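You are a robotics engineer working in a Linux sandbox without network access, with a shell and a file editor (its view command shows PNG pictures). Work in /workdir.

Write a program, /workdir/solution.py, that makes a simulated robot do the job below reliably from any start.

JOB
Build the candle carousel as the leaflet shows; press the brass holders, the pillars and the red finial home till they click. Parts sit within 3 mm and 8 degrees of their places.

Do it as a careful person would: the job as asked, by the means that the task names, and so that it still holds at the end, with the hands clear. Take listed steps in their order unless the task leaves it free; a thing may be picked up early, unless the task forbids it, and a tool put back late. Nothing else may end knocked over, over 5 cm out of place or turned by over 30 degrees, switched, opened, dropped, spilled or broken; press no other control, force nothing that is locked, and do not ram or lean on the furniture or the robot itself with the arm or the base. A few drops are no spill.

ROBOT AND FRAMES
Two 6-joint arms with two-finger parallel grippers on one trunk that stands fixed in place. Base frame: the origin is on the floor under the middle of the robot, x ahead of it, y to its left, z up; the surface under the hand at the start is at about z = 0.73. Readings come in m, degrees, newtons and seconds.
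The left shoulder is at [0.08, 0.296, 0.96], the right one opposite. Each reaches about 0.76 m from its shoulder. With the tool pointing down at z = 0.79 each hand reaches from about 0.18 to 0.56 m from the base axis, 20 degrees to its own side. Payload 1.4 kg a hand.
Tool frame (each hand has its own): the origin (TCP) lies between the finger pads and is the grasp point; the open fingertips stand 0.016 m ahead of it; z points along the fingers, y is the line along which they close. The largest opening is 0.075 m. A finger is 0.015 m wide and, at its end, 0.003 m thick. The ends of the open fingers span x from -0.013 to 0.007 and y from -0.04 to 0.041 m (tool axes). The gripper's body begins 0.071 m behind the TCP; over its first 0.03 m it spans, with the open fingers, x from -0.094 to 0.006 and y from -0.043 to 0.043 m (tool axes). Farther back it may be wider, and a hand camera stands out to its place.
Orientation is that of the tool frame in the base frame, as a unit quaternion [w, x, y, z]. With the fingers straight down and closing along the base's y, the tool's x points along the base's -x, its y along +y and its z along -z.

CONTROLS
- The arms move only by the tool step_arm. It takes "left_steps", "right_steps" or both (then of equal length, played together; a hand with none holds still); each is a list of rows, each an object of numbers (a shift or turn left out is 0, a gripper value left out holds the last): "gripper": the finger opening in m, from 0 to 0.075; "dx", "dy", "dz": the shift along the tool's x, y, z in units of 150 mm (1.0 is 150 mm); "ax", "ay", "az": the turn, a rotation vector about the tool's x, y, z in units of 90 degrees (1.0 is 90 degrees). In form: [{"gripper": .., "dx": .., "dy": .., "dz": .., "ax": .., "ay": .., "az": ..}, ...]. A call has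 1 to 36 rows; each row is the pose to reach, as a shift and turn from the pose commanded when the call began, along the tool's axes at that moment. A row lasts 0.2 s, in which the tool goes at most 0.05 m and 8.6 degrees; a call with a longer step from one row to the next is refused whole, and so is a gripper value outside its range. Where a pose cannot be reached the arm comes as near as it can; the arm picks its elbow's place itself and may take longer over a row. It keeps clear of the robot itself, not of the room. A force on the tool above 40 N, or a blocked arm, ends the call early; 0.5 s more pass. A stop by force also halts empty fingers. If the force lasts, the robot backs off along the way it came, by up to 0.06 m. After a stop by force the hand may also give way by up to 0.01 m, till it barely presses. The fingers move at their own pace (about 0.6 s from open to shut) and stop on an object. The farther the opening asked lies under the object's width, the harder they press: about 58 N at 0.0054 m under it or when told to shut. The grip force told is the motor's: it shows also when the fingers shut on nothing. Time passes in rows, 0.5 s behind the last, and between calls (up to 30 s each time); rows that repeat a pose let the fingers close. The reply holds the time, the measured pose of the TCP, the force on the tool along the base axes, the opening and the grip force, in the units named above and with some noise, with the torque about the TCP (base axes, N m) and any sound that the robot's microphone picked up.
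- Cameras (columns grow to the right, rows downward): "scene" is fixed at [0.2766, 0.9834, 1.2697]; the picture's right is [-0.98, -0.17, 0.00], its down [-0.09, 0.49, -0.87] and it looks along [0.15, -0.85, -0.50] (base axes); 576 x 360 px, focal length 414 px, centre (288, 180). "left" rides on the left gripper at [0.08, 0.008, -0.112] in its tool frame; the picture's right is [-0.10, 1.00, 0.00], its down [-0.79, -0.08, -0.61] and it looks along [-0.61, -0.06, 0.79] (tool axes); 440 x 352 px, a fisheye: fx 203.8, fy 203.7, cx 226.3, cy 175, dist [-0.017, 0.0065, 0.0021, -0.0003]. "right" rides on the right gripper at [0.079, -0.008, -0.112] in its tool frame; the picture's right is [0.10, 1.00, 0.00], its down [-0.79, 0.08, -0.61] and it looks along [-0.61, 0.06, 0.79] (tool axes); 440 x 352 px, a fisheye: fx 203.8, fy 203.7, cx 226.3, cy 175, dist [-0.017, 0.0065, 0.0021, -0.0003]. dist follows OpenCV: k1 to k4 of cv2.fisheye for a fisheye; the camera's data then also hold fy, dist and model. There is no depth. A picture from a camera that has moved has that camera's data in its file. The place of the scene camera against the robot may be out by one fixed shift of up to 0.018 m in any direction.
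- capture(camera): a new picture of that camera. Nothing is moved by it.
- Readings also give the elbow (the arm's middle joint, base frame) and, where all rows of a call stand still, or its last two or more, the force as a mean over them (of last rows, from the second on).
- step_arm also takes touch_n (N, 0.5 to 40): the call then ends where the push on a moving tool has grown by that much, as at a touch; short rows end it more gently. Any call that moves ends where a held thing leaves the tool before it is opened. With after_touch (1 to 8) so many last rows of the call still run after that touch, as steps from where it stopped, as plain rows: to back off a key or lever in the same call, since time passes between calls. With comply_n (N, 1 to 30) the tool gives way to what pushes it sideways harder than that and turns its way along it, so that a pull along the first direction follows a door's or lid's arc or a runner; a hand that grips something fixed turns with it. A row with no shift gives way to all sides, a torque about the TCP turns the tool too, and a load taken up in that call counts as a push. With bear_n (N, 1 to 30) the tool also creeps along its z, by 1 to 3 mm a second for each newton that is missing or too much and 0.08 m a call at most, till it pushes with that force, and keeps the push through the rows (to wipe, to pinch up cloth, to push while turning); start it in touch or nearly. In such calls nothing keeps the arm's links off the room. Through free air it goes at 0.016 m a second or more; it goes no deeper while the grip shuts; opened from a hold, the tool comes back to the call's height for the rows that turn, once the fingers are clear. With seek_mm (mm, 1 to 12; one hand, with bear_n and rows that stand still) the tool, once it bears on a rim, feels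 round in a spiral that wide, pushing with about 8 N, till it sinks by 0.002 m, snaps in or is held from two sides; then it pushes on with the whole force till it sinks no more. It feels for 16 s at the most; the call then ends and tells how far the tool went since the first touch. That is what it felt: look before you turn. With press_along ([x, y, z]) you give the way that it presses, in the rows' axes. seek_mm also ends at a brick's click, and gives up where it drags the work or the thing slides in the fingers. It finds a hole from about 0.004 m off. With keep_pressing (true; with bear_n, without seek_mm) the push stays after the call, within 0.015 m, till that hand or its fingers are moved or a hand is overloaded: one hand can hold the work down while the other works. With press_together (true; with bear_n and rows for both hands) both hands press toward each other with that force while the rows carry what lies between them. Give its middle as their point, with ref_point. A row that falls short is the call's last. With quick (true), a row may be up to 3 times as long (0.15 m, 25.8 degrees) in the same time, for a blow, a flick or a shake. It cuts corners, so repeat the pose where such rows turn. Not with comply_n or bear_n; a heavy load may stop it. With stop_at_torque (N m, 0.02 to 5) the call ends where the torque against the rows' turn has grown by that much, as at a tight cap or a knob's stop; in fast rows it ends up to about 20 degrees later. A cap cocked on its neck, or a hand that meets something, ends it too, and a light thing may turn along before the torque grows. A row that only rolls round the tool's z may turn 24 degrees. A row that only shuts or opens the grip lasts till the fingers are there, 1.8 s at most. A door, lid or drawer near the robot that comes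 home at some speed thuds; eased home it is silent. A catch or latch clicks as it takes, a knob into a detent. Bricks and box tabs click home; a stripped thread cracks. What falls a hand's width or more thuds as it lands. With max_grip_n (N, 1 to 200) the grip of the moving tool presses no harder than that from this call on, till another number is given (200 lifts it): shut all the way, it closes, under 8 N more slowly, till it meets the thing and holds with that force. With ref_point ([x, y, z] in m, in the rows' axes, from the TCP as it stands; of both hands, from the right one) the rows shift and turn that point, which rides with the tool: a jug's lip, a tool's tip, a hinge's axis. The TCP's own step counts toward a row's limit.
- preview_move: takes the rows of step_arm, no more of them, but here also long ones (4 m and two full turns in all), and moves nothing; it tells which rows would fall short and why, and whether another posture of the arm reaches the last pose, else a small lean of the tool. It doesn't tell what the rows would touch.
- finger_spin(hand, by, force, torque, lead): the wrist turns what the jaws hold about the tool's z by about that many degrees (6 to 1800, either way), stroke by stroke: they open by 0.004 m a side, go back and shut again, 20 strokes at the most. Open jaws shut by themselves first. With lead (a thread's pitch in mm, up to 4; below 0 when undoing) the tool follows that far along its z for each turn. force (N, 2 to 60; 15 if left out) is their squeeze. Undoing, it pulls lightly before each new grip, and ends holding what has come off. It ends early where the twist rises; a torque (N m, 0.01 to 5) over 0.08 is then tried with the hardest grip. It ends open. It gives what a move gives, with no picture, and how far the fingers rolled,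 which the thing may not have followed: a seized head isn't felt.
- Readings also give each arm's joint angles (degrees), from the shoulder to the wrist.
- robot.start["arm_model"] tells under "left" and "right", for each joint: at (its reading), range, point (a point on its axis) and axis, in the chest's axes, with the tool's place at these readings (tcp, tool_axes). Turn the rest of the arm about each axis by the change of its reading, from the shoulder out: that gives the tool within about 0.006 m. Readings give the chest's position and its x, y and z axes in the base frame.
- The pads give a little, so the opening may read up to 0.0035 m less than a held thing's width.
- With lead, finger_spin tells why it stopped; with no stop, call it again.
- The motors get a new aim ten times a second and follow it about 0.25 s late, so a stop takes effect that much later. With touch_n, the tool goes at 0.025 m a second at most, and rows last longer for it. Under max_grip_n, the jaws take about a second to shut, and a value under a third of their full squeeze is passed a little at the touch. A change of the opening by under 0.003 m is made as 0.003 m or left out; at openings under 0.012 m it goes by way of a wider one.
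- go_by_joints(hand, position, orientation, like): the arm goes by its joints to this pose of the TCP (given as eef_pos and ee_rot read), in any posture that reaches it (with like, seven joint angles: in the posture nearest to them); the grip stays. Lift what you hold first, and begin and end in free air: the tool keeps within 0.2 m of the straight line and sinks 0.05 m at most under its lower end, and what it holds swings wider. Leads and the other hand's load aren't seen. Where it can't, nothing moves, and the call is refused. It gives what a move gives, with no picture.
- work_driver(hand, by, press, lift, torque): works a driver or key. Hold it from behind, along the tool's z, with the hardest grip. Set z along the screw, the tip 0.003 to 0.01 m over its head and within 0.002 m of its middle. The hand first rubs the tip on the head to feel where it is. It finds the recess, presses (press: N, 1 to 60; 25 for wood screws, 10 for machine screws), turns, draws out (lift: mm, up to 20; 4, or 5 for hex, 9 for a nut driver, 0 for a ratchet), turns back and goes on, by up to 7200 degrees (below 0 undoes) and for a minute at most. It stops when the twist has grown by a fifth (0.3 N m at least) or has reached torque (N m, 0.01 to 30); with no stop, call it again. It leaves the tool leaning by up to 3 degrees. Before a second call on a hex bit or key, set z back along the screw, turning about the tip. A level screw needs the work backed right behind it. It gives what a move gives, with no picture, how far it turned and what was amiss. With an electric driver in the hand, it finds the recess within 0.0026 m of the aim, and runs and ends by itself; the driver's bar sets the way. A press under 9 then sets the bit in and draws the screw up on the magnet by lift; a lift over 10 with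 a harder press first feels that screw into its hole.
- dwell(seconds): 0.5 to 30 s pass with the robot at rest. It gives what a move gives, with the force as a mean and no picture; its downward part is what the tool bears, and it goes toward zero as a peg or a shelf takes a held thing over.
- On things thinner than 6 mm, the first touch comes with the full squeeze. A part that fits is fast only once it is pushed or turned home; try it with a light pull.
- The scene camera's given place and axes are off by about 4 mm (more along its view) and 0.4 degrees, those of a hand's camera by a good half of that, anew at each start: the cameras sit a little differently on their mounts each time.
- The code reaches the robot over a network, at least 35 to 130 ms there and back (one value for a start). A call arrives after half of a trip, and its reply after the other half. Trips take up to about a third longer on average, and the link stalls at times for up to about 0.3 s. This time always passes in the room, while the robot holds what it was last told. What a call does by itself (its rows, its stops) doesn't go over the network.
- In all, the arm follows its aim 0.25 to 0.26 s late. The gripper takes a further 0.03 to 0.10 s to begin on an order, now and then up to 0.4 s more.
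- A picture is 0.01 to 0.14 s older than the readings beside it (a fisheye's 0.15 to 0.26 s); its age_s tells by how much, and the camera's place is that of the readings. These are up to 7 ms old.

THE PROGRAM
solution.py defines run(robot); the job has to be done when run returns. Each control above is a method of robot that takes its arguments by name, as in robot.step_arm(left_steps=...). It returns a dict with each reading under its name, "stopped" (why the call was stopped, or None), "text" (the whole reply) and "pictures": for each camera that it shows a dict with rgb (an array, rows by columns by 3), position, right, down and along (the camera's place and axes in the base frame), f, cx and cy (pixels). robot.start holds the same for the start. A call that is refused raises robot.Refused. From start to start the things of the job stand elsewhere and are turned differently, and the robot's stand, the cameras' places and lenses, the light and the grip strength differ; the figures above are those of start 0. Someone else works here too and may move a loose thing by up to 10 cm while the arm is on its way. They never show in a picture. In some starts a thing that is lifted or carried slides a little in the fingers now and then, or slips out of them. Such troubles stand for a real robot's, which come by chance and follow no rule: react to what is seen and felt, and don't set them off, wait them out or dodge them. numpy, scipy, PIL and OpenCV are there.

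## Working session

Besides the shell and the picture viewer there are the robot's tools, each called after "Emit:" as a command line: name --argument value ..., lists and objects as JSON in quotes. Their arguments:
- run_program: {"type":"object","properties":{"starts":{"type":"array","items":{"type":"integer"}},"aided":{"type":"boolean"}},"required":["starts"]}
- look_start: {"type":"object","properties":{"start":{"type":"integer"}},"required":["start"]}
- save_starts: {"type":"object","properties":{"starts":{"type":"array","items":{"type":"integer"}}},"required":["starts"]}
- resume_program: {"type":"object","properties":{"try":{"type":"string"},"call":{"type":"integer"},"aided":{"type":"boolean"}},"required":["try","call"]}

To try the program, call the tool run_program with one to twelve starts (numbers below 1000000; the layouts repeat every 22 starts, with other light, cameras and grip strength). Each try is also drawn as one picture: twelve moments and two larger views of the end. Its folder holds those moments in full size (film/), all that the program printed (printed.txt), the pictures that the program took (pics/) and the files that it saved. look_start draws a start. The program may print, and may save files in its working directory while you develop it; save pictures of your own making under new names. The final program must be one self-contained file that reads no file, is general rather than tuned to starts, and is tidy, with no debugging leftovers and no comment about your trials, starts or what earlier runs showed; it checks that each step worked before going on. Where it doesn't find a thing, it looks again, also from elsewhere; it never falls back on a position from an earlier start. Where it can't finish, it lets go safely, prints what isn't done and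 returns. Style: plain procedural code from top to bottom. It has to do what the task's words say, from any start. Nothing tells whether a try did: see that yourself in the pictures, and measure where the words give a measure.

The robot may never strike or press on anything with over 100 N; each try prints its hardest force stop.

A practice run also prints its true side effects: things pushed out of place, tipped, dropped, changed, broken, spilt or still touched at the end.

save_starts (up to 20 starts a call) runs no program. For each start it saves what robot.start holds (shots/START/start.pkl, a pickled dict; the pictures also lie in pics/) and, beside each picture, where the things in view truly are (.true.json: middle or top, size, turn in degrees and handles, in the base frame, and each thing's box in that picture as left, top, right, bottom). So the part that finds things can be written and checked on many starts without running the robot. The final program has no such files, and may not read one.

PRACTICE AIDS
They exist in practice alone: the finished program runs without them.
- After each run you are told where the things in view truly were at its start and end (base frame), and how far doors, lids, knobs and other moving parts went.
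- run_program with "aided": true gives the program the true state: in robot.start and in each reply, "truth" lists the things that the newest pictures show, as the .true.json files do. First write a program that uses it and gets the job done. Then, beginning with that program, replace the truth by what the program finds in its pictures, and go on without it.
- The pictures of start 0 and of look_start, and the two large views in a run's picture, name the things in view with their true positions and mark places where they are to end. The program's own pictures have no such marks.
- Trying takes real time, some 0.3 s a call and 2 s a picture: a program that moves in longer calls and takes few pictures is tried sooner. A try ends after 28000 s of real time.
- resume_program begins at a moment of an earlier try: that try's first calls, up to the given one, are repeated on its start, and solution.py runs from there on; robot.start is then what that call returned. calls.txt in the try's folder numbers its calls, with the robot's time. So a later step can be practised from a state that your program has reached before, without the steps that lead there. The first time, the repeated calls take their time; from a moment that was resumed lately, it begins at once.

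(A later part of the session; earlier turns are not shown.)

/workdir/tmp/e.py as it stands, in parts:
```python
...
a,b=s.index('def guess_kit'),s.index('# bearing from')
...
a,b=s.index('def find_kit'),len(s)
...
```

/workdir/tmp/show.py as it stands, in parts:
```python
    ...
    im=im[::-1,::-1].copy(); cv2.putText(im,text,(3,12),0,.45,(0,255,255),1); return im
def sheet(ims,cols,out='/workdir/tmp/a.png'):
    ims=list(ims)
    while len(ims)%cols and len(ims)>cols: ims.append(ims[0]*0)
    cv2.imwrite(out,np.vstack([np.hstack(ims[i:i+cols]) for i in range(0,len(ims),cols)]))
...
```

Emit:
run_program --starts '[176,177,178,179,180,181,182,183,184,185,186,187]'

```text
start 176: the program ran to its end; ended at 1930 s after 1059 calls; force stops 0; side effects: none; picture: runs/035_start176/film.png
truly, at the start (base frame, m): carousel base middle [0.475, 0.17, 0.757], turned -90.0 degrees; small candle middle [0.33, 0.0, 0.774], turned -90.0 degrees; small candle middle [0.33, -0.06, 0.774], turned -90.0 degrees; small candle middle [0.33, -0.12, 0.774], turned -90.0 degrees; small candle middle [0.33, -0.18, 0.774], turned -90.0 degrees; white turntable middle [0.518, -0.278, 0.812], turned 79.0 degrees; wooden fir middle [0.299, -0.228, 0.772], turned -99.0 degrees; wooden fir middle [0.299, 0.035, 0.772], turned -96.0 degrees; wooden fir middle [0.454, -0.022, 0.772], turned -139.0 degrees; red crossbar middle [0.593, -0.07, 0.759], turned -90.0 degrees; fan wheel middle [0.519, 0.483, 0.757], turned 85.0 degrees; turned pillar middle [0.5, 0.005, 0.815], turned -90.0 degrees; turned pillar middle [0.5, -0.06, 0.815], turned -90.0 degrees; brass candle holder middle [0.291, 0.3, 0.756], turned 52.0 degrees; brass candle holder middle [0.273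, 0.51, 0.743], turned -113.0 degrees; brass candle holder middle [0.287, 0.247, 0.756], turned -108.0 degrees
truly, at the end (base frame, m): carousel base middle [0.474, 0.171, 0.757], turned -91.0 degrees; small candle middle [0.536, 0.231, 0.798], turned -52.0 degrees; small candle middle [0.534, 0.11, 0.799], turned -51.0 degrees; small candle middle [0.413, 0.233, 0.799], turned 51.0 degrees; small candle middle [0.412, 0.111, 0.799], turned -26.0 degrees; white turntable middle [0.474, 0.171, 0.841], turned 27.0 degrees; wooden fir middle [0.443, 0.173, 0.804], turned 137.0 degrees; wooden fir middle [0.489, 0.143, 0.804], turned -174.0 degrees; wooden fir middle [0.491, 0.197, 0.804], turned 112.0 degrees; red crossbar middle [0.475, 0.172, 0.883], turned -91.0 degrees; fan wheel middle [0.475, 0.171, 0.909], turned 51.0 degrees; turned pillar middle [0.475, 0.237, 0.821], turned -89.0 degrees; turned pillar middle [0.473, 0.105, 0.821], turned -90.0 degrees; brass candle holder middle [0.534, 0.109, 0.768], turned 101.0 degrees; brass candle holder middle [0.414, 0.233, 0.768], turned -19.0 degrees; brass candle holder middle [0.536, 0.231, 0.767], turned 164.0 degrees

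start 177: the program ran to its end; ended at 1760 s after 995 calls; force stops 0; side effects: none; picture: runs/035_start177/film.png
truly, at the start (base frame, m): carousel base middle [0.525, 0.07, 0.757], turned -90.0 degrees; small candle middle [0.38, -0.1, 0.774], turned -90.0 degrees; small candle middle [0.38, -0.16, 0.774], turned -90.0 degrees; small candle middle [0.38, -0.22, 0.774], turned -90.0 degrees; small candle middle [0.38, -0.28, 0.774], turned -90.0 degrees; white turntable middle [0.576, -0.382, 0.812], turned -173.0 degrees; wooden fir middle [0.377, -0.018, 0.772], turned 5.0 degrees; wooden fir middle [0.514, -0.195, 0.753], turned -76.0 degrees; wooden fir middle [0.372, -0.339, 0.76], turned 121.0 degrees; red crossbar middle [0.643, -0.17, 0.759], turned -90.0 degrees; fan wheel middle [0.598, 0.384, 0.757], turned -90.0 degrees; turned pillar middle [0.55, -0.095, 0.815], turned -90.0 degrees; turned pillar middle [0.55, -0.16, 0.815], turned -90.0 degrees; brass candle holder middle [0.404, 0.469, 0.756], turned 50.0 degrees; brass candle holder middle [0.471, 0.357, 0.756], turned 57.0 degrees; brass candle holder middle [0.346, 0.265, 0.756], turned 85.0 degrees
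truly, at the end (base frame, m): carousel base middle [0.524, 0.069, 0.757], turned -90.0 degrees; small candle middle [0.585, 0.13, 0.799], turned -113.0 degrees; small candle middle [0.585, 0.008, 0.8], turned 11.0 degrees; small candle middle [0.463, 0.008, 0.799], turned 31.0 degrees; small candle middle [0.463, 0.13, 0.799], turned 11.0 degrees; white turntable middle [0.524, 0.069, 0.841], turned 37.0 degrees; wooden fir middle [0.543, 0.044, 0.804], turned -38.0 degrees; wooden fir middle [0.493, 0.066, 0.804], turned 178.0 degrees; wooden fir middle [0.536, 0.098, 0.804], turned -20.0 degrees; red crossbar middle [0.525, 0.07, 0.883], turned -90.0 degrees; fan wheel middle [0.525, 0.069, 0.909], turned -120.0 degrees; turned pillar middle [0.524, 0.135, 0.821], turned -110.0 degrees; turned pillar middle [0.524, 0.003, 0.821], turned -72.0 degrees; brass candle holder middle [0.585, 0.13, 0.768], turned -38.0 degrees; brass candle holder middle [0.585, 0.008, 0.769], turned 75.0 degrees; brass candle holder middle [0.463, 0.008, 0.768], turned -84.0 degrees

start 178: the program ran to its end; ended at 1722 s after 972 calls; force stops 0; side effects: none; picture: runs/035_start178/film.png
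truly, at the start (base frame, m): carousel base middle [0.525, 0.07, 0.757], turned -90.0 degrees; small candle middle [0.38, -0.1, 0.774], turned -90.0 degrees; small candle middle [0.38, -0.16, 0.774], turned -90.0 degrees; small candle middle [0.38, -0.22, 0.774], turned -90.0 degrees; small candle middle [0.38, -0.28, 0.774], turned -90.0 degrees; white turntable middle [0.55, -0.26, 0.837], turned -90.0 degrees; wooden fir middle [0.5, -0.073, 0.772], turned -96.0 degrees; wooden fir middle [0.326, -0.193, 0.76], turned -176.0 degrees; wooden fir middle [0.497, -0.117, 0.772], turned 2.0 degrees; red crossbar middle [0.643, -0.17, 0.759], turned -90.0 degrees; fan wheel middle [0.565, 0.321, 0.757], turned 88.0 degrees; turned pillar middle [0.55, -0.095, 0.815], turned -90.0 degrees; turned pillar middle [0.55, -0.16, 0.815], turned -90.0 degrees; brass candle holder middle [0.308, 0.313, 0.744], turned -142.0 degrees; brass candle holder middle [0.379, 0.189, 0.756], turned 78.0 degrees; brass candle holder middle [0.363, -0.005, 0.756], turned 133.0 degrees
truly, at the end (base frame, m): carousel base middle [0.525, 0.071, 0.757], turned -90.0 degrees; small candle middle [0.585, 0.133, 0.798], turned -112.0 degrees; small candle middle [0.463, 0.132, 0.799], turned -39.0 degrees; small candle middle [0.464, 0.01, 0.799], turned 125.0 degrees; small candle middle [0.586, 0.01, 0.798], turned -70.0 degrees; white turntable middle [0.524, 0.071, 0.841], turned 136.0 degrees; wooden fir middle [0.546, 0.093, 0.804], turned 164.0 degrees; wooden fir middle [0.495, 0.078, 0.804], turned -125.0 degrees; wooden fir middle [0.532, 0.041, 0.804], turned 141.0 degrees; red crossbar middle [0.525, 0.072, 0.883], turned -90.0 degrees; fan wheel middle [0.524, 0.072, 0.909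], turned 56.0 degrees; turned pillar middle [0.524, 0.137, 0.821], turned -100.0 degrees; turned pillar middle [0.525, 0.005, 0.821], turned -72.0 degrees; brass candle holder middle [0.463, 0.132, 0.768], turned -124.0 degrees; brass candle holder middle [0.586, 0.01, 0.767], turned 47.0 degrees; brass candle holder middle [0.585, 0.132, 0.767], turned 113.0 degrees

start 179: the program ran to its end; ended at 2041 s after 1208 calls; force stops 0; side effects: none; picture: runs/035_start179/film.png
truly, at the start (base frame, m): carousel base middle [0.575, 0.12, 0.757], turned -90.0 degrees; small candle middle [0.43, -0.05, 0.774], turned -90.0 degrees; small candle middle [0.43, -0.11, 0.774], turned -90.0 degrees; small candle middle [0.43, -0.17, 0.774], turned -90.0 degrees; small candle middle [0.43, -0.23, 0.774], turned -90.0 degrees; white turntable middle [0.6, -0.21, 0.837], turned -90.0 degrees; wooden fir middle [0.473, -0.043, 0.772], turned -76.0 degrees; wooden fir middle [0.428, 0.149, 0.772], turned 166.0 degrees; wooden fir middle [0.39, -0.114, 0.772], turned 106.0 degrees; red crossbar middle [0.693, -0.12, 0.759], turned -90.0 degrees; fan wheel middle [0.61, 0.39, 0.757], turned -90.0 degrees; turned pillar middle [0.6, -0.045, 0.815], turned -90.0 degrees; turned pillar middle [0.6, -0.11, 0.815], turned -90.0 degrees; brass candle holder middle [0.481, 0.549, 0.744], turned 49.0 degrees; brass candle holder middle [0.404, 0.212, 0.756], turned 123.0 degrees; brass candle holder middle [0.392, 0.264, 0.756], turned 165.0 degrees
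truly, at the end (base frame, m): carousel base middle [0.575, 0.12, 0.757], turned -90.0 degrees; small candle middle [0.635, 0.059, 0.799], turned -10.0 degrees; small candle middle [0.635, 0.182, 0.799], turned -142.0 degrees; small candle middle [0.513, 0.181, 0.798], turned -21.0 degrees; small candle middle [0.514, 0.058, 0.799], turned -111.0 degrees; white turntable middle [0.575, 0.12, 0.841], turned 145.0 degrees; wooden fir middle [0.545, 0.122, 0.804], turned -72.0 degrees; wooden fir middle [0.593, 0.145, 0.804], turned -150.0 degrees; wooden fir middle [0.588, 0.092, 0.804], turned -118.0 degrees; red crossbar middle [0.575, 0.12, 0.883], turned -90.0 degrees; fan wheel middle [0.576, 0.12, 0.909], turned -57.0 degrees; turned pillar middle [0.574, 0.186, 0.821], turned -99.0 degrees; turned pillar middle [0.575, 0.054, 0.821], turned -91.0 degrees; brass candle holder middle [0.513, 0.181, 0.767], turned -132.0 degrees; brass candle holder middle [0.635, 0.181, 0.768], turned -169.0 degrees; brass candle holder middle [0.636, 0.059, 0.768], turned 90.0 degrees

start 180: the program ran to its end; ended at 1654 s after 933 calls; force stops 0; side effects: none; picture: runs/035_start180/film.png
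truly, at the start (base frame, m): carousel base middle [0.425, 0.17, 0.757], turned -90.0 degrees; small candle middle [0.28, 0.0, 0.774], turned -90.0 degrees; small candle middle [0.28, -0.06, 0.774], turned -90.0 degrees; small candle middle [0.28, -0.12, 0.774], turned -90.0 degrees; small candle middle [0.28, -0.18, 0.774], turned -90.0 degrees; white turntable middle [0.475, -0.289, 0.812], turned 79.0 degrees; wooden fir middle [0.243, 0.118, 0.772], turned -27.0 degrees; wooden fir middle [0.328, -0.109, 0.772], turned 75.0 degrees; wooden fir middle [0.348, 0.06, 0.754], turned 177.0 degrees; red crossbar middle [0.543, -0.07, 0.759], turned -90.0 degrees; fan wheel middle [0.472, 0.424, 0.757], turned -179.0 degrees; turned pillar middle [0.45, 0.005, 0.815], turned -90.0 degrees; turned pillar middle [0.45, -0.06, 0.815], turned -90.0 degrees; brass candle holder middle [0.223, 0.382, 0.743], turned -143.0 degrees; brass candle holder middle [0.34, 0.606, 0.744], turned 158.0 degrees; brass candle holder middle [0.249, 0.543, 0.756], turned 130.0 degrees
truly, at the end (base frame, m): carousel base middle [0.424, 0.17, 0.757], turned -90.0 degrees; small candle middle [0.485, 0.231, 0.799], turned -41.0 degrees; small candle middle [0.485, 0.109, 0.799], turned -38.0 degrees; small candle middle [0.363, 0.231, 0.799], turned 126.0 degrees; small candle middle [0.363, 0.108, 0.799], turned 77.0 degrees; white turntable middle [0.424, 0.17, 0.841], turned -86.0 degrees; wooden fir middle [0.443, 0.144, 0.804], turned -57.0 degrees; wooden fir middle [0.438, 0.198, 0.804], turned -8.0 degrees; wooden fir middle [0.394, 0.167, 0.804], turned 175.0 degrees; red crossbar middle [0.425, 0.171, 0.883], turned -90.0 degrees; fan wheel middle [0.425, 0.17, 0.909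], turned 134.0 degrees; turned pillar middle [0.425, 0.236, 0.821], turned -101.0 degrees; turned pillar middle [0.424, 0.104, 0.821], turned -80.0 degrees; brass candle holder middle [0.363, 0.231, 0.768], turned -130.0 degrees; brass candle holder middle [0.363, 0.109, 0.768], turned 114.0 degrees; brass candle holder middle [0.485, 0.231, 0.768], turned 42.0 degrees

start 181: the program ran to its end; ended at 1800 s after 985 calls; force stops 0; side effects: none; picture: runs/035_start181/film.png
truly, at the start (base frame, m): carousel base middle [0.575, 0.02, 0.757], turned -90.0 degrees; small candle middle [0.43, -0.15, 0.774], turned -90.0 degrees; small candle middle [0.43, -0.21, 0.774], turned -90.0 degrees; small candle middle [0.43, -0.27, 0.774], turned -90.0 degrees; small candle middle [0.43, -0.33, 0.774], turned -90.0 degrees; white turntable middle [0.6, -0.31, 0.837], turned -90.0 degrees; wooden fir middle [0.555, -0.193, 0.755], turned -90.0 degrees; wooden fir middle [0.423, -0.038, 0.772], turned -32.0 degrees; wooden fir middle [0.386, -0.293, 0.772], turned 151.0 degrees; red crossbar middle [0.693, -0.22, 0.759], turned -90.0 degrees; fan wheel middle [0.604, 0.345, 0.757], turned -174.0 degrees; turned pillar middle [0.6, -0.145, 0.815], turned -90.0 degrees; turned pillar middle [0.6, -0.21, 0.815], turned -90.0 degrees; brass candle holder middle [0.406, 0.231, 0.756], turned 107.0 degrees; brass candle holder middle [0.468, 0.256, 0.755], turned 72.0 degrees; brass candle holder middle [0.395, 0.303, 0.756], turned 2.0 degrees
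truly, at the end (base frame, m): carousel base middle [0.575, 0.02, 0.757], turned -90.0 degrees; small candle middle [0.636, -0.042, 0.799], turned 12.0 degrees; small candle middle [0.635, 0.081, 0.799], turned -121.0 degrees; small candle middle [0.514, -0.042, 0.798], turned 20.0 degrees; small candle middle [0.513, 0.08, 0.799], turned -111.0 degrees; white turntable middle [0.575, 0.02, 0.841], turned 153.0 degrees; wooden fir middle [0.544, 0.018, 0.804], turned -10.0 degrees; wooden fir middle [0.589, 0.047, 0.804], turned -155.0 degrees; wooden fir middle [0.591, -0.007, 0.804], turned -25.0 degrees; red crossbar middle [0.575, 0.02, 0.883], turned -90.0 degrees; fan wheel middle [0.575, 0.02, 0.909], turned 152.0 degrees; turned pillar middle [0.575, 0.086, 0.821], turned -81.0 degrees; turned pillar middle [0.575, -0.046, 0.821], turned -71.0 degrees; brass candle holder middle [0.514, -0.042, 0.767], turned 79.0 degrees; brass candle holder middle [0.513, 0.08, 0.768], turned 50.0 degrees; brass candle holder middle [0.635, 0.081, 0.768], turned 38.0 degrees

start 182: the program ran to its end; ended at 1625 s after 902 calls; force stops 0; side effects: none; picture: runs/035_start182/film.png
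truly, at the start (base frame, m): carousel base middle [0.475, 0.07, 0.757], turned -90.0 degrees; small candle middle [0.33, -0.1, 0.774], turned -90.0 degrees; small candle middle [0.33, -0.16, 0.774], turned -90.0 degrees; small candle middle [0.33, -0.22, 0.774], turned -90.0 degrees; small candle middle [0.33, -0.28, 0.774], turned -90.0 degrees; white turntable middle [0.5, -0.26, 0.837], turned -90.0 degrees; wooden fir middle [0.277, -0.197, 0.76], turned 24.0 degrees; wooden fir middle [0.286, -0.026, 0.772], turned -75.0 degrees; wooden fir middle [0.455, -0.177, 0.772], turned -54.0 degrees; red crossbar middle [0.593, -0.17, 0.759], turned -90.0 degrees; fan wheel middle [0.561, 0.412, 0.757], turned 18.0 degrees; turned pillar middle [0.5, -0.095, 0.815], turned -90.0 degrees; turned pillar middle [0.5, -0.16, 0.815], turned -90.0 degrees; brass candle holder middle [0.294, 0.172, 0.756], turned 8.0 degrees; brass candle holder middle [0.3, 0.467, 0.756], turned -169.0 degrees; brass candle holder middle [0.379, 0.338, 0.756], turned -78.0 degrees
truly, at the end (base frame, m): carousel base middle [0.476, 0.068, 0.757], turned -89.0 degrees; small candle middle [0.536, 0.131, 0.799], turned -39.0 degrees; small candle middle [0.414, 0.129, 0.799], turned -119.0 degrees; small candle middle [0.538, 0.008, 0.799], turned -91.0 degrees; small candle middle [0.417, 0.007, 0.799], turned 9.0 degrees; white turntable middle [0.476, 0.068, 0.841], turned 149.0 degrees; wooden fir middle [0.445, 0.068, 0.804], turned -54.0 degrees; wooden fir middle [0.492, 0.095, 0.804], turned -85.0 degrees; wooden fir middle [0.491, 0.041, 0.804], turned 5.0 degrees; red crossbar middle [0.477, 0.068, 0.883], turned -89.0 degrees; fan wheel middle [0.477, 0.068, 0.909], turned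 -19.0 degrees; turned pillar middle [0.475, 0.134, 0.821], turned -21.0 degrees; turned pillar middle [0.477, 0.002, 0.821], turned -69.0 degrees; brass candle holder middle [0.414, 0.128, 0.768], turned -80.0 degrees; brass candle holder middle [0.538, 0.008, 0.768], turned 57.0 degrees; brass candle holder middle [0.416, 0.006, 0.768], turned -24.0 degrees

start 183: the program ran to its end; ended at 1891 s after 1053 calls; force stops 0; side effects: none; picture: runs/035_start183/film.png
truly, at the start (base frame, m): carousel base middle [0.425, 0.07, 0.757], turned -90.0 degrees; small candle middle [0.28, -0.1, 0.774], turned -90.0 degrees; small candle middle [0.28, -0.16, 0.774], turned -90.0 degrees; small candle middle [0.28, -0.22, 0.774], turned -90.0 degrees; small candle middle [0.28, -0.28, 0.774], turned -90.0 degrees; white turntable middle [0.52, -0.385, 0.812], turned -156.0 degrees; wooden fir middle [0.283, 0.068, 0.772], turned 56.0 degrees; wooden fir middle [0.245, 0.004, 0.772], turned -116.0 degrees; wooden fir middle [0.317, -0.223, 0.772], turned -3.0 degrees; red crossbar middle [0.543, -0.17, 0.759], turned -90.0 degrees; fan wheel middle [0.474, 0.42, 0.757], turned 5.0 degrees; turned pillar middle [0.45, -0.095, 0.815], turned -90.0 degrees; turned pillar middle [0.45, -0.16, 0.815], turned -90.0 degrees; brass candle holder middle [0.206, 0.456, 0.744], turned -88.0 degrees; brass candle holder middle [0.264, 0.189, 0.756], turned 77.0 degrees; brass candle holder middle [0.328, 0.325, 0.756], turned -146.0 degrees
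truly, at the end (base frame, m): carousel base middle [0.424, 0.071, 0.757], turned -89.0 degrees; small candle middle [0.484, 0.133, 0.799], turned -60.0 degrees; small candle middle [0.486, 0.011, 0.799], turned -27.0 degrees; small candle middle [0.362, 0.131, 0.799], turned -107.0 degrees; small candle middle [0.364, 0.009, 0.799], turned 55.0 degrees; white turntable middle [0.425, 0.071, 0.841], turned 39.0 degrees; wooden fir middle [0.436, 0.1, 0.804], turned -145.0 degrees; wooden fir middle [0.444, 0.047, 0.804], turned -122.0 degrees; wooden fir middle [0.394, 0.066, 0.805], turned -153.0 degrees; red crossbar middle [0.425, 0.071, 0.883], turned -89.0 degrees; fan wheel middle [0.427, 0.071, 0.909], turned -41.0 degrees; turned pillar middle [0.423, 0.137, 0.821], turned -119.0 degrees; turned pillar middle [0.425, 0.005, 0.821], turned -73.0 degrees; brass candle holder middle [0.363, 0.131, 0.768], turned 62.0 degrees; brass candle holder middle [0.486, 0.011, 0.768], turned 54.0 degrees; brass candle holder middle [0.484, 0.133, 0.768], turned 83.0 degrees

start 184: the program ran to its end; ended at 1868 s after 1115 calls; force stops 0; side effects: none; picture: runs/035_start184/film.png
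truly, at the start (base frame, m): carousel base middle [0.575, 0.07, 0.757], turned -90.0 degrees; small candle middle [0.43, -0.1, 0.774], turned -90.0 degrees; small candle middle [0.43, -0.16, 0.774], turned -90.0 degrees; small candle middle [0.43, -0.22, 0.774], turned -90.0 degrees; small candle middle [0.43, -0.28, 0.774], turned -90.0 degrees; white turntable middle [0.6, -0.26, 0.837], turned -90.0 degrees; wooden fir middle [0.47, -0.247, 0.772], turned 75.0 degrees; wooden fir middle [0.476, -0.086, 0.772], turned -75.0 degrees; wooden fir middle [0.406, -0.038, 0.772], turned -53.0 degrees; red crossbar middle [0.693, -0.17, 0.759], turned -90.0 degrees; fan wheel middle [0.598, 0.397, 0.757], turned 3.0 degrees; turned pillar middle [0.6, -0.095, 0.815], turned -90.0 degrees; turned pillar middle [0.6, -0.16, 0.815], turned -90.0 degrees; brass candle holder middle [0.411, 0.404, 0.755], turned -1.0 degrees; brass candle holder middle [0.52, 0.233, 0.756], turned 129.0 degrees; brass candle holder middle [0.573, 0.265, 0.756], turned -2.0 degrees
truly, at the end (base frame, m): carousel base middle [0.575, 0.07, 0.757], turned -90.0 degrees; small candle middle [0.636, 0.131, 0.799], turned -141.0 degrees; small candle middle [0.635, 0.008, 0.799], turned 9.0 degrees; small candle middle [0.514, 0.131, 0.799], turned -169.0 degrees; small candle middle [0.513, 0.009, 0.799], turned -93.0 degrees; white turntable middle [0.574, 0.07, 0.841], turned 35.0 degrees; wooden fir middle [0.544, 0.067, 0.804], turned 130.0 degrees; wooden fir middle [0.587, 0.098, 0.804], turned 168.0 degrees; wooden fir middle [0.592, 0.045, 0.804], turned 59.0 degrees; red crossbar middle [0.575, 0.069, 0.883], turned -90.0 degrees; fan wheel middle [0.575, 0.069, 0.909], turned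 -31.0 degrees; turned pillar middle [0.575, 0.136, 0.821], turned -20.0 degrees; turned pillar middle [0.574, 0.004, 0.821], turned -70.0 degrees; brass candle holder middle [0.513, 0.009, 0.768], turned 115.0 degrees; brass candle holder middle [0.635, 0.009, 0.768], turned 76.0 degrees; brass candle holder middle [0.636, 0.131, 0.768], turned 21.0 degrees

start 185: the program ran to its end; ended at 1782 s after 1019 calls; force stops 0; side effects: none; picture: runs/035_start185/film.png
truly, at the start (base frame, m): carousel base middle [0.475, 0.17, 0.757], turned -90.0 degrees; small candle middle [0.33, 0.0, 0.774], turned -90.0 degrees; small candle middle [0.33, -0.06, 0.774], turned -90.0 degrees; small candle middle [0.33, -0.12, 0.774], turned -90.0 degrees; small candle middle [0.33, -0.18, 0.774], turned -90.0 degrees; white turntable middle [0.571, -0.229, 0.835], turned 164.0 degrees; wooden fir middle [0.294, -0.129, 0.772], turned -95.0 degrees; wooden fir middle [0.413, -0.197, 0.772], turned 98.0 degrees; wooden fir middle [0.338, 0.084, 0.772], turned -178.0 degrees; red crossbar middle [0.593, -0.07, 0.759], turned -90.0 degrees; fan wheel middle [0.51, 0.44, 0.757], turned -90.0 degrees; turned pillar middle [0.5, 0.005, 0.815], turned -90.0 degrees; turned pillar middle [0.5, -0.06, 0.815], turned -90.0 degrees; brass candle holder middle [0.371, 0.511, 0.756], turned 114.0 degrees; brass candle holder middle [0.257, 0.186, 0.744], turned 75.0 degrees; brass candle holder middle [0.289, 0.357, 0.756], turned -29.0 degrees
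truly, at the end (base frame, m): carousel base middle [0.475, 0.169, 0.757], turned -90.0 degrees; small candle middle [0.535, 0.108, 0.799], turned -51.0 degrees; small candle middle [0.536, 0.23, 0.799], turned -52.0 degrees; small candle middle [0.414, 0.109, 0.799], turned -109.0 degrees; small candle middle [0.414, 0.231, 0.798], turned -20.0 degrees; white turntable middle [0.475, 0.169, 0.841], turned 26.0 degrees; wooden fir middle [0.488, 0.142, 0.804], turned 34.0 degrees; wooden fir middle [0.444, 0.171, 0.804], turned -162.0 degrees; wooden fir middle [0.492, 0.196, 0.804], turned 71.0 degrees; red crossbar middle [0.475, 0.169, 0.883], turned -90.0 degrees; fan wheel middle [0.474, 0.169, 0.909], turned -132.0 degrees; turned pillar middle [0.474, 0.103, 0.821], turned -103.0 degrees; turned pillar middle [0.475, 0.235, 0.821], turned -91.0 degrees; brass candle holder middle [0.413, 0.109, 0.768], turned 174.0 degrees; brass candle holder middle [0.414, 0.231, 0.767], turned -94.0 degrees; brass candle holder middle [0.536, 0.23, 0.768], turned -145.0 degrees

start 186: the program ran to its end; ended at 1630 s after 911 calls; force stops 0; side effects: none; picture: runs/035_start186/film.png
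truly, at the start (base frame, m): carousel base middle [0.525, 0.02, 0.757], turned -90.0 degrees; small candle middle [0.38, -0.15, 0.774], turned -90.0 degrees; small candle middle [0.38, -0.21, 0.774], turned -90.0 degrees; small candle middle [0.38, -0.27, 0.774], turned -90.0 degrees; small candle middle [0.38, -0.33, 0.774], turned -90.0 degrees; white turntable middle [0.55, -0.31, 0.837], turned -90.0 degrees; wooden fir middle [0.346, 0.041, 0.772], turned -118.0 degrees; wooden fir middle [0.341, -0.345, 0.772], turned -37.0 degrees; wooden fir middle [0.517, -0.238, 0.753], turned 53.0 degrees; red crossbar middle [0.643, -0.22, 0.759], turned -90.0 degrees; fan wheel middle [0.588, 0.37, 0.757], turned 172.0 degrees; turned pillar middle [0.55, -0.145, 0.815], turned -90.0 degrees; turned pillar middle [0.55, -0.21, 0.815], turned -90.0 degrees; brass candle holder middle [0.426, 0.346, 0.755], turned -86.0 degrees; brass candle holder middle [0.339, 0.102, 0.756], turned 134.0 degrees; brass candle holder middle [0.353, 0.227, 0.755], turned 110.0 degrees
truly, at the end (base frame, m): carousel base middle [0.524, 0.019, 0.757], turned -89.0 degrees; small candle middle [0.586, -0.041, 0.799], turned 12.0 degrees; small candle middle [0.585, 0.081, 0.799], turned -111.0 degrees; small candle middle [0.463, 0.08, 0.798], turned -20.0 degrees; small candle middle [0.464, -0.042, 0.8], turned 134.0 degrees; white turntable middle [0.524, 0.02, 0.841], turned 154.0 degrees; wooden fir middle [0.538, 0.047, 0.804], turned -142.0 degrees; wooden fir middle [0.541, -0.006, 0.804], turned 32.0 degrees; wooden fir middle [0.494, 0.018, 0.804], turned 172.0 degrees; red crossbar middle [0.525, 0.019, 0.883], turned -89.0 degrees; fan wheel middle [0.525, 0.02,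 0.909], turned 131.0 degrees; turned pillar middle [0.524, 0.085, 0.821], turned -70.0 degrees; turned pillar middle [0.525, -0.047, 0.821], turned -75.0 degrees; brass candle holder middle [0.463, 0.08, 0.767], turned -82.0 degrees; brass candle holder middle [0.586, -0.041, 0.768], turned 68.0 degrees; brass candle holder middle [0.464, -0.042, 0.769], turned -42.0 degrees

start 187: the program ran to its end; ended at 1781 s after 991 calls; force stops 0; side effects: none; picture: runs/035_start187/film.png
truly, at the start (base frame, m): carousel base middle [0.425, 0.17, 0.757], turned -90.0 degrees; small candle middle [0.28, 0.0, 0.774], turned -90.0 degrees; small candle middle [0.28, -0.06, 0.774], turned -90.0 degrees; small candle middle [0.28, -0.12, 0.774], turned -90.0 degrees; small candle middle [0.28, -0.18, 0.774], turned -90.0 degrees; white turntable middle [0.509, -0.238, 0.823], turned 176.0 degrees; wooden fir middle [0.279, 0.269, 0.772], turned 96.0 degrees; wooden fir middle [0.241, 0.106, 0.772], turned 92.0 degrees; wooden fir middle [0.382, -0.059, 0.772], turned 155.0 degrees; red crossbar middle [0.543, -0.07, 0.759], turned -90.0 degrees; fan wheel middle [0.46, 0.44, 0.757], turned -90.0 degrees; turned pillar middle [0.45, 0.005, 0.815], turned -90.0 degrees; turned pillar middle [0.45, -0.06, 0.815], turned -90.0 degrees; brass candle holder middle [0.326, 0.523, 0.756], turned -42.0 degrees; brass candle holder middle [0.265, 0.582, 0.743], turned 1.0 degrees; brass candle holder middle [0.241, 0.518, 0.756], turned 58.0 degrees
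truly, at the end (base frame, m): carousel base middle [0.424, 0.17, 0.757], turned -90.0 degrees; small candle middle [0.486, 0.109, 0.799], turned -40.0 degrees; small candle middle [0.364, 0.109, 0.799], turned -112.0 degrees; small candle middle [0.363, 0.231, 0.799], turned -102.0 degrees; white turntable middle [0.425, 0.17, 0.841], turned 34.0 degrees; wooden fir middle [0.442, 0.145, 0.804], turned -49.0 degrees; wooden fir middle [0.438, 0.199, 0.804], turned 163.0 degrees; wooden fir middle [0.394, 0.168, 0.804], turned -32.0 degrees; red crossbar middle [0.425, 0.169, 0.883], turned -90.0 degrees; fan wheel middle [0.424, 0.17, 0.909], turned -133.0 degrees; turned pillar middle [0.425, 0.104, 0.821], turned -109.0 degrees; turned pillar middle [0.424, 0.236, 0.821], turned -113.0 degrees; brass candle holder middle [0.485, 0.231, 0.768], turned -148.0 degrees; brass candle holder middle [0.363, 0.231, 0.768], turned -159.0 degrees; brass candle holder middle [0.486, 0.109, 0.768], turned 173.0 degrees; brass candle holder middle [0.364, 0.109, 0.768], turned -160.0 degrees
```

```bash
cd /workdir; for d in runs/035_*; do echo "$d: $(cat $d/printed.txt | head -3 | tr '\n' ' ') pics $(ls $d/pics | wc -l)"; done; ls runs/035_start187 runs/035_start187/film; python -c "
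from PIL import Image; print(Image.open('runs/035_start187/film.png').size)"
```

```text
runs/035_start176:  pics 564
runs/035_start177:  pics 510
runs/035_start178:  pics 498
runs/035_start179:  pics 602
runs/035_start180:  pics 492
runs/035_start181:  pics 496
runs/035_start182:  pics 462
runs/035_start183:  pics 548
runs/035_start184:  pics 568
runs/035_start185:  pics 528
runs/035_start186:  pics 464
runs/035_start187:  pics 528
runs/035_start187:
calls.txt
film
film.png
pics
printed.txt
solution.py

runs/035_start187/film:
00_0s.png
01_44s.png
02_115s.png
03_177s.png
04_282s.png
05_400s.png
06_615s.png
07_856s.png
08_1064s.png
09_1250s.png
10_1549s.png
11_1781s.png
(1280, 1000)
```

View /workdir/runs/035_start187/film.png

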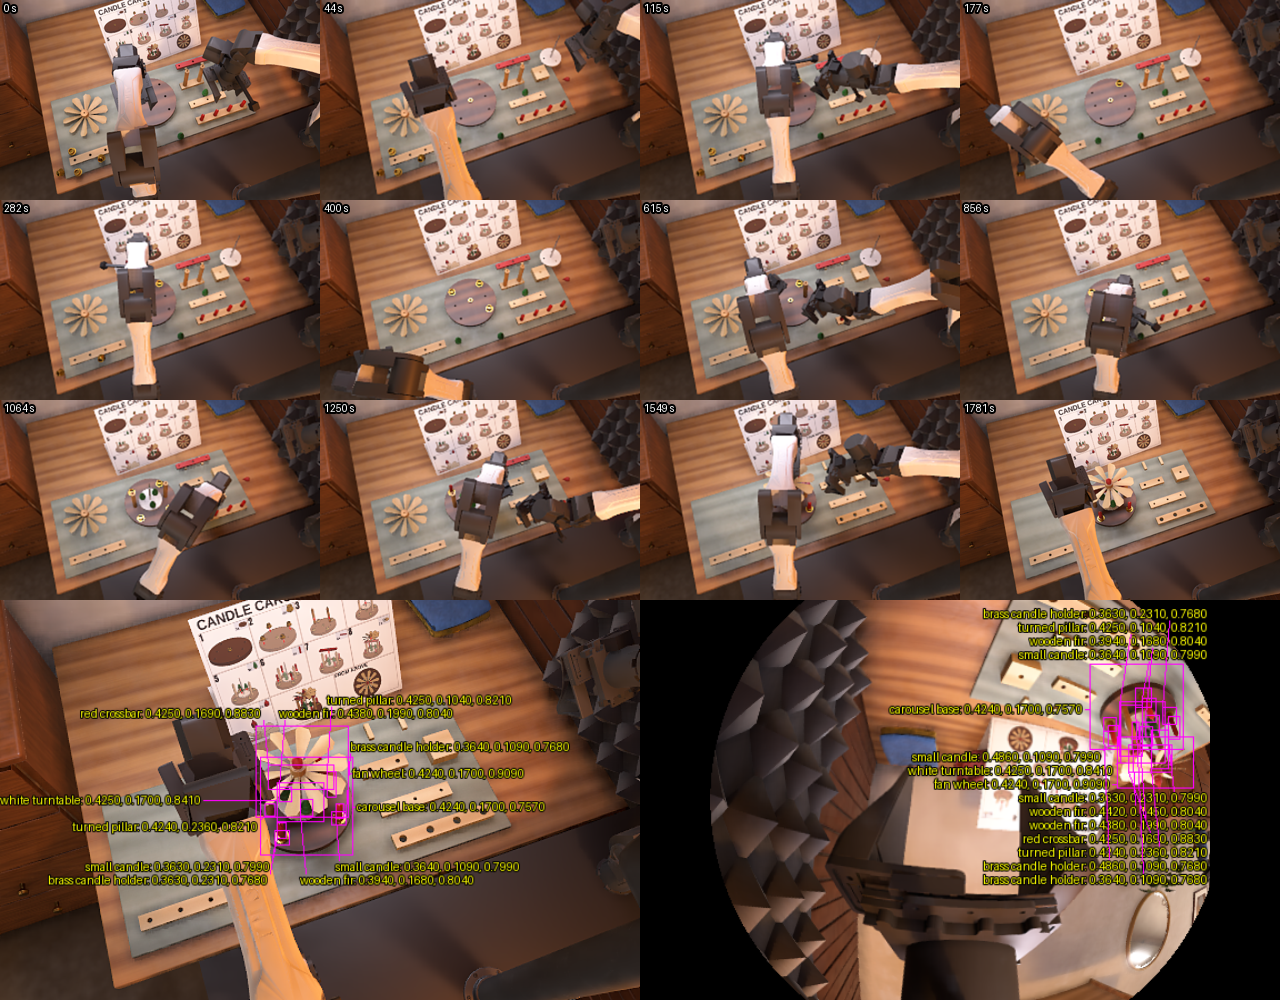

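```bash
cd /workdir && ls runs/035_start187/pics | tail -12; tail -5 runs/035_start187/calls.txt | cut -c1-200; grep -c -i "snap\|click" runs/035_*/calls.txt; cat > tmp/ends.py <<'E'
import sys,glob,cv2,numpy as np
run=sys.argv[1]; tiles=[]
for d in sorted(glob.glob(f'/workdir/runs/{run}_*')):
    ps=sorted(p for p in glob.glob(d+'/pics/*.png') if 'scene' not in p)[-2:]
    for p in ps:
        im=cv2.imread(p)[:230,70:390][::-1,::-1].copy()
        cv2.putText(im,d[-3:]+' '+p.split('/')[-1][:-4],(3,14),0,.5,(0,255,255),1); tiles.append(im)
while len(tiles)%4: tiles.append(tiles[0]*0)
S=np.vstack([np.hstack(tiles[i:i+4]) for i in range(0,len(tiles),4)])
cv2.imwrite('/workdir/tmp/a.png',S); print(S.shape)
E
python tmp/ends.py 035
```

```text
970_right.json
970_right.png
977_right.json
977_right.png
984_left.json
984_left.png
987_left.json
987_left.png
992_left.json
992_left.png
997_left.json
997_left.png
987 1775.8 s dwell
988 1776.0 s capture
989 1776.2 s capture
990 1777.6 s preview_move
991 1781.4 s step_arm
runs/035_start176/calls.txt:0
runs/035_start177/calls.txt:0
runs/035_start178/calls.txt:0
runs/035_start179/calls.txt:0
runs/035_start180/calls.txt:0
runs/035_start181/calls.txt:0
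runs/035_start182/calls.txt:0
runs/035_start183/calls.txt:0
runs/035_start184/calls.txt:0
runs/035_start185/calls.txt:0
runs/035_start186/calls.txt:0
runs/035_start187/calls.txt:0
(1380, 1280, 3)
```

View /workdir/tmp/a.png

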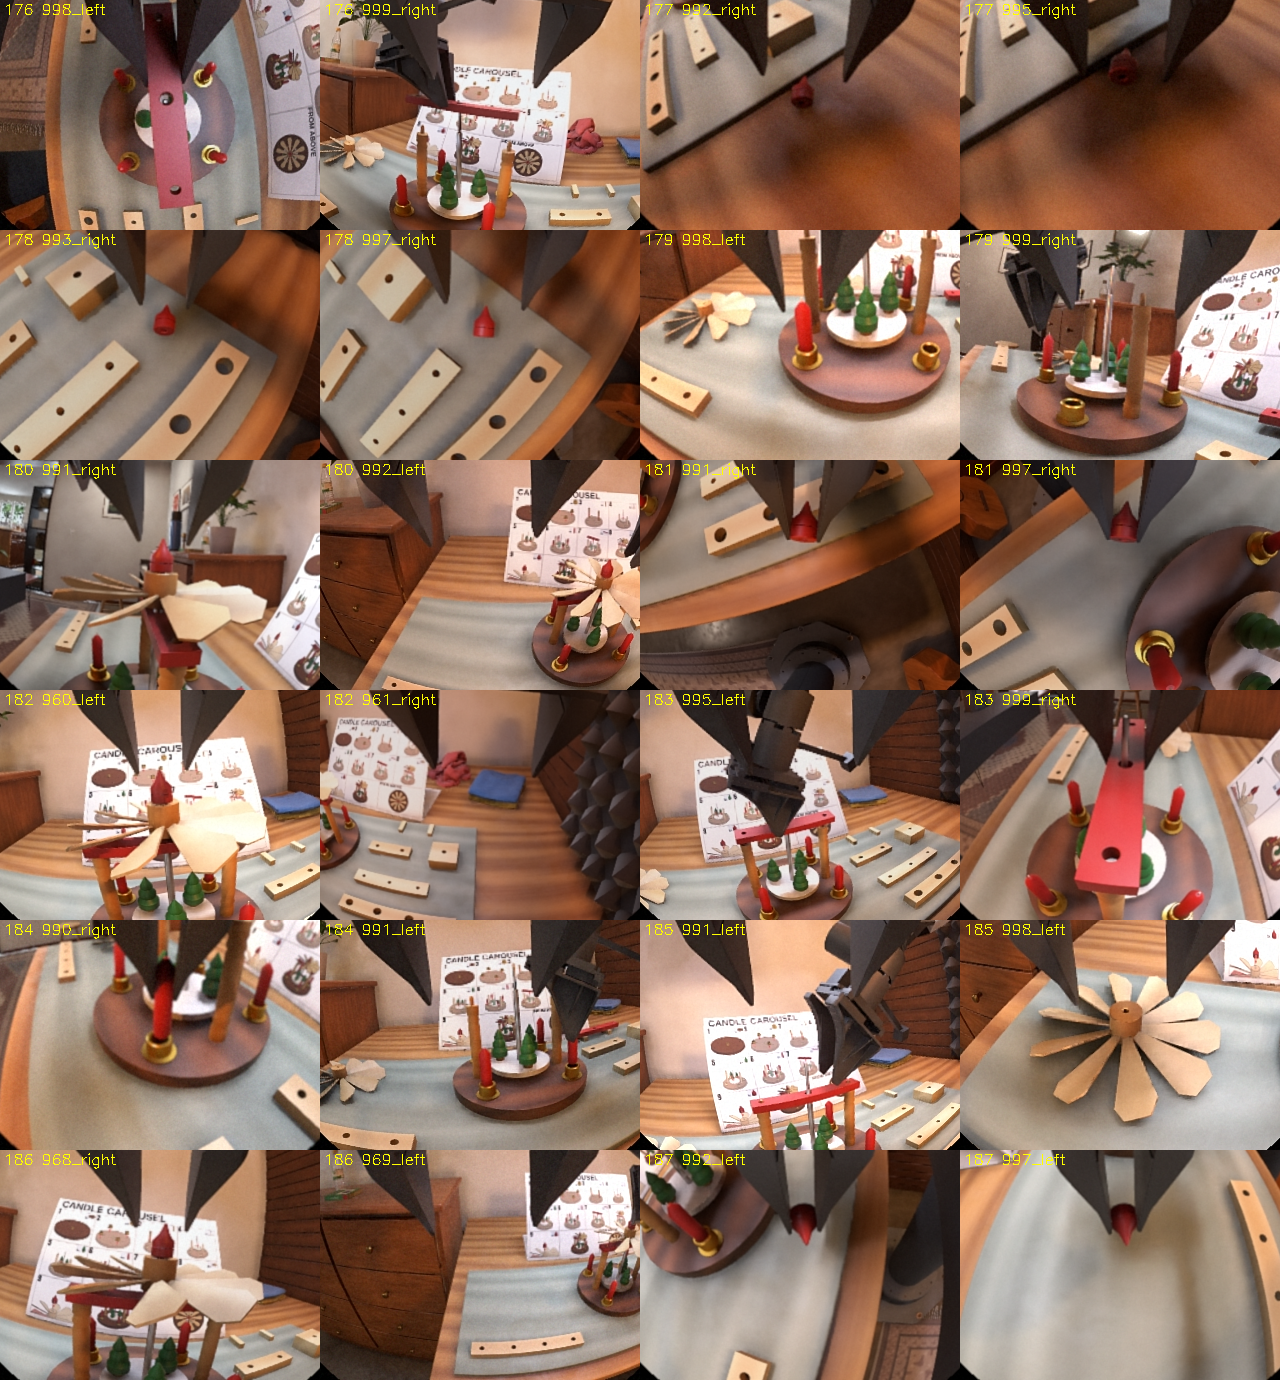

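```bash
cd /workdir && sed -i "s/ps=sorted(p for p in glob.glob(d+'\/pics\/\*.png') if 'scene' not in p)/ps=sorted((p for p in glob.glob(d+'\/pics\/*.png') if 'scene' not in p),key=lambda p:int(p.split('\/')[-1].split('_')[0]))/" tmp/ends.py && python tmp/ends.py 035
```

```text
(1380, 1280, 3)
```

View /workdir/tmp/a.png

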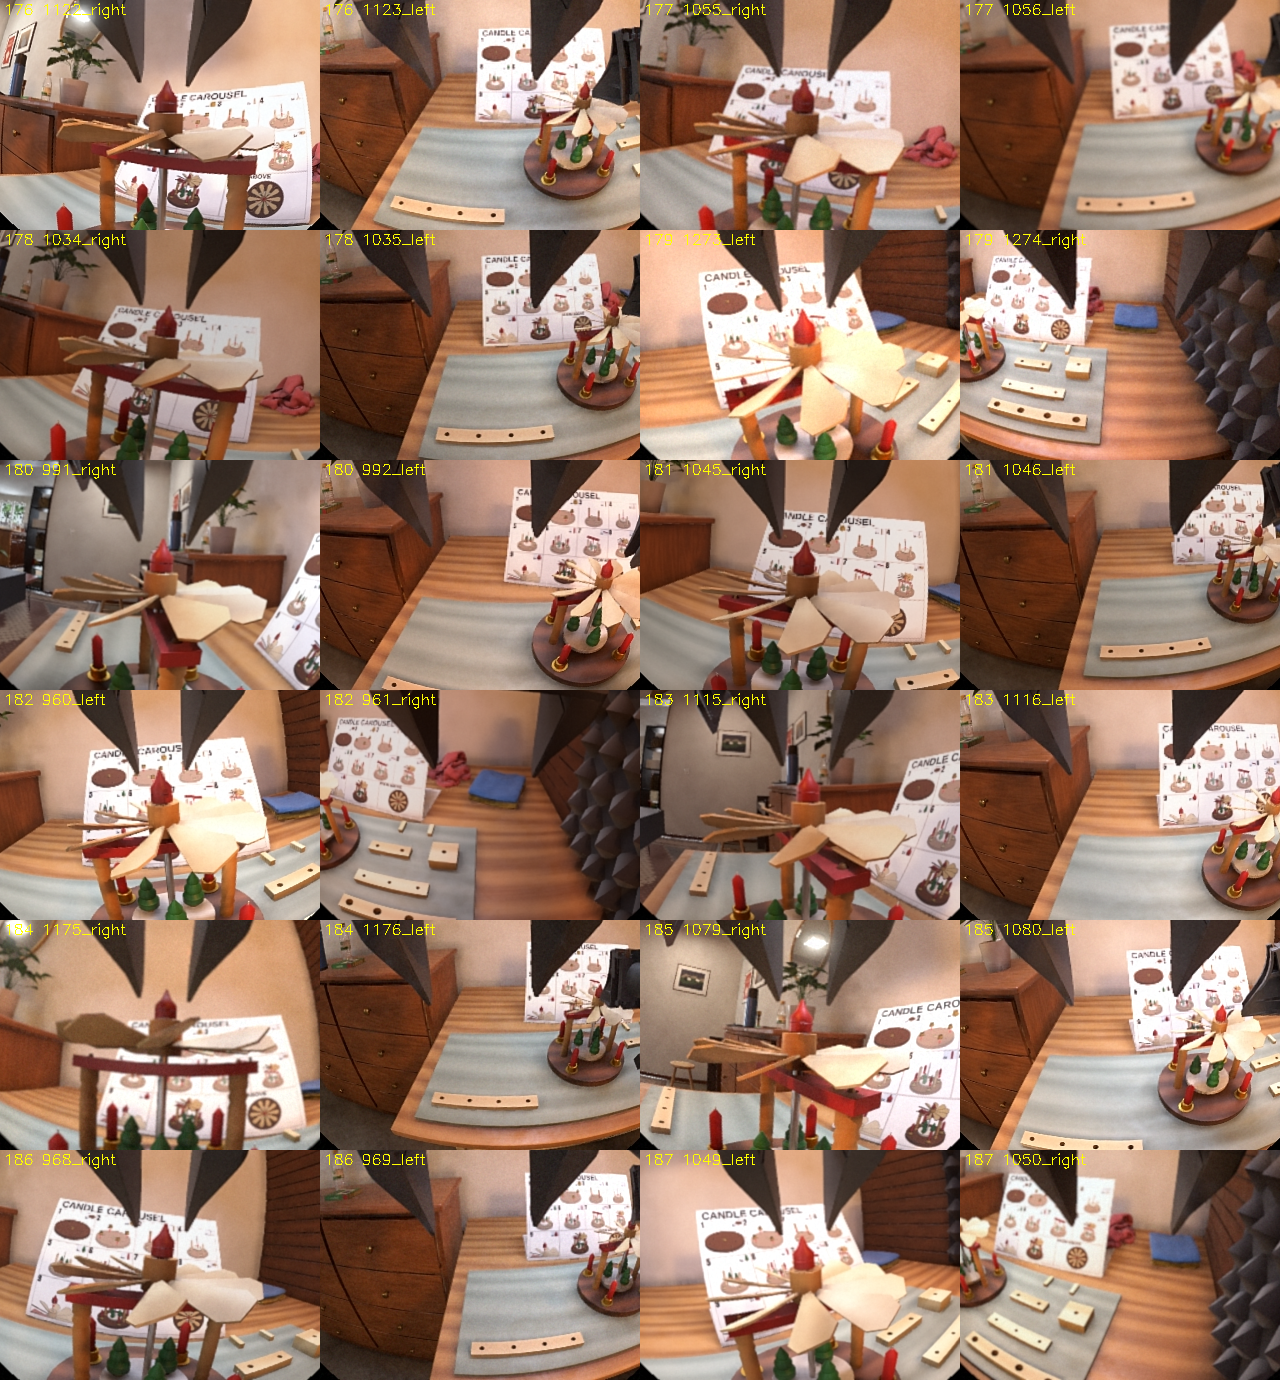

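```bash
cd /workdir && python - <<'E'
import glob,cv2,numpy as np
ps=sorted((p for p in glob.glob('runs/035_start187/pics/*.png') if 'scene' not in p),key=lambda p:int(p.split('/')[-1].split('_')[0]))[-12:]
t=[]
for p in ps:
    im=cv2.imread(p)[:260,20:440][::-1,::-1].copy(); cv2.putText(im,p.split('/')[-1][:-4],(3,14),0,.5,(0,255,255),1); t.append(im)
cv2.imwrite('tmp/a.png',np.vstack([np.hstack(t[i:i+3]) for i in range(0,12,3)]))
E
```

```text
(no output)
```

View /workdir/tmp/a.png

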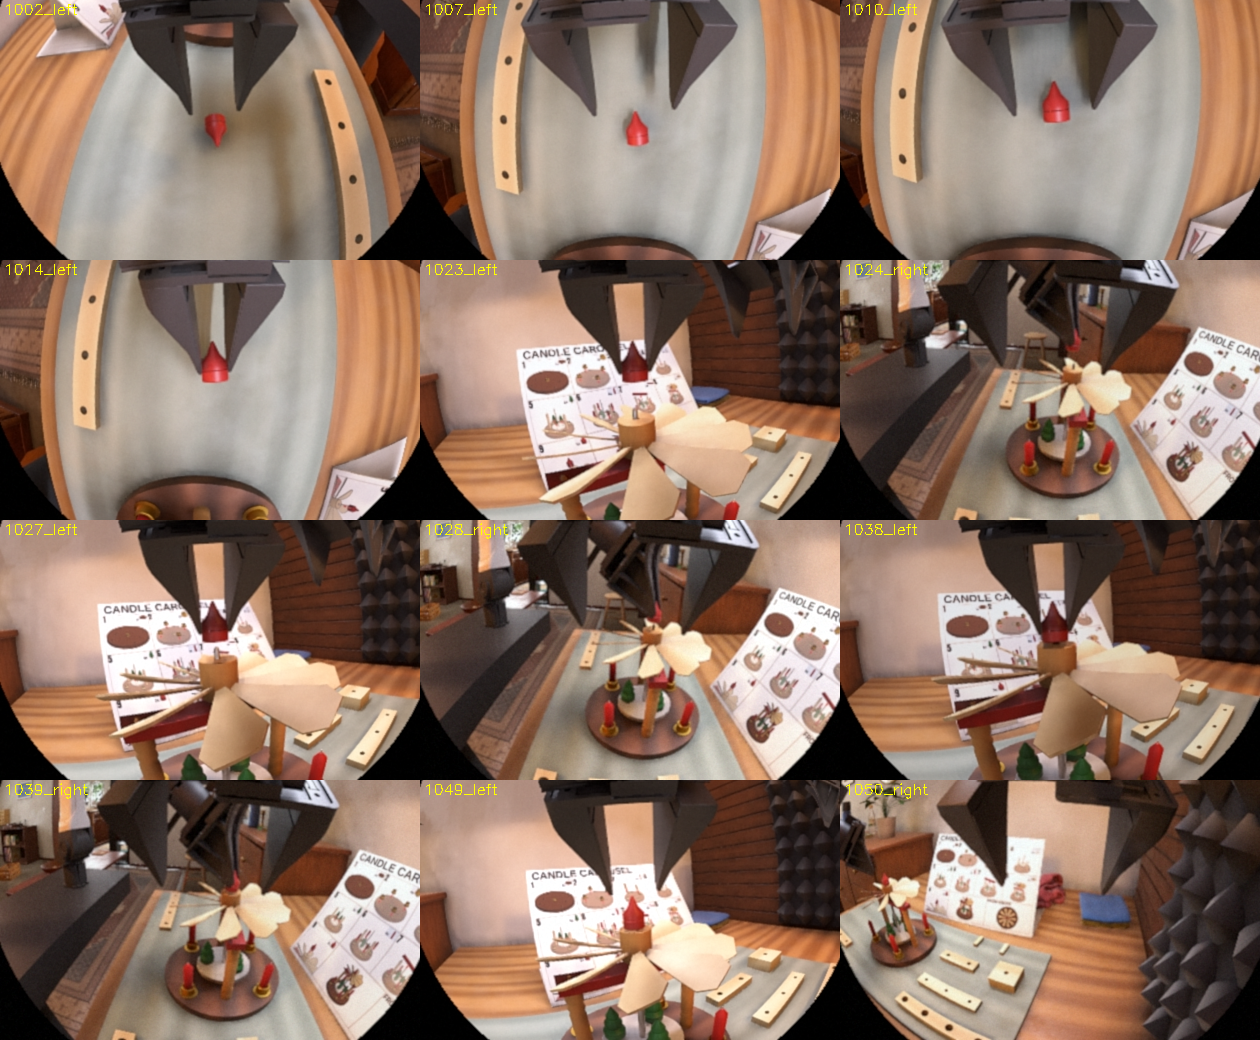

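```bash
cd /workdir && python - <<'E'
import cv2,numpy as np
d='runs/035_start187/pics/'
def crop(n,cx,cy,h=70,k=4.4):
    im=cv2.imread(d+n+'.png')[:260,20:440][::-1,::-1].copy()
    c=cv2.resize(cv2.getRectSubPix(im,(2*h,2*h),(cx,cy)),None,fx=k,fy=k,interpolation=cv2.INTER_CUBIC); cv2.putText(c,n,(3,14),0,.5,(0,255,255),1); return c
cv2.imwrite('tmp/a.png',np.hstack([crop('1039_right',225,180),crop('1050_right',70,140)]))
E
```

```text
(no output)
```

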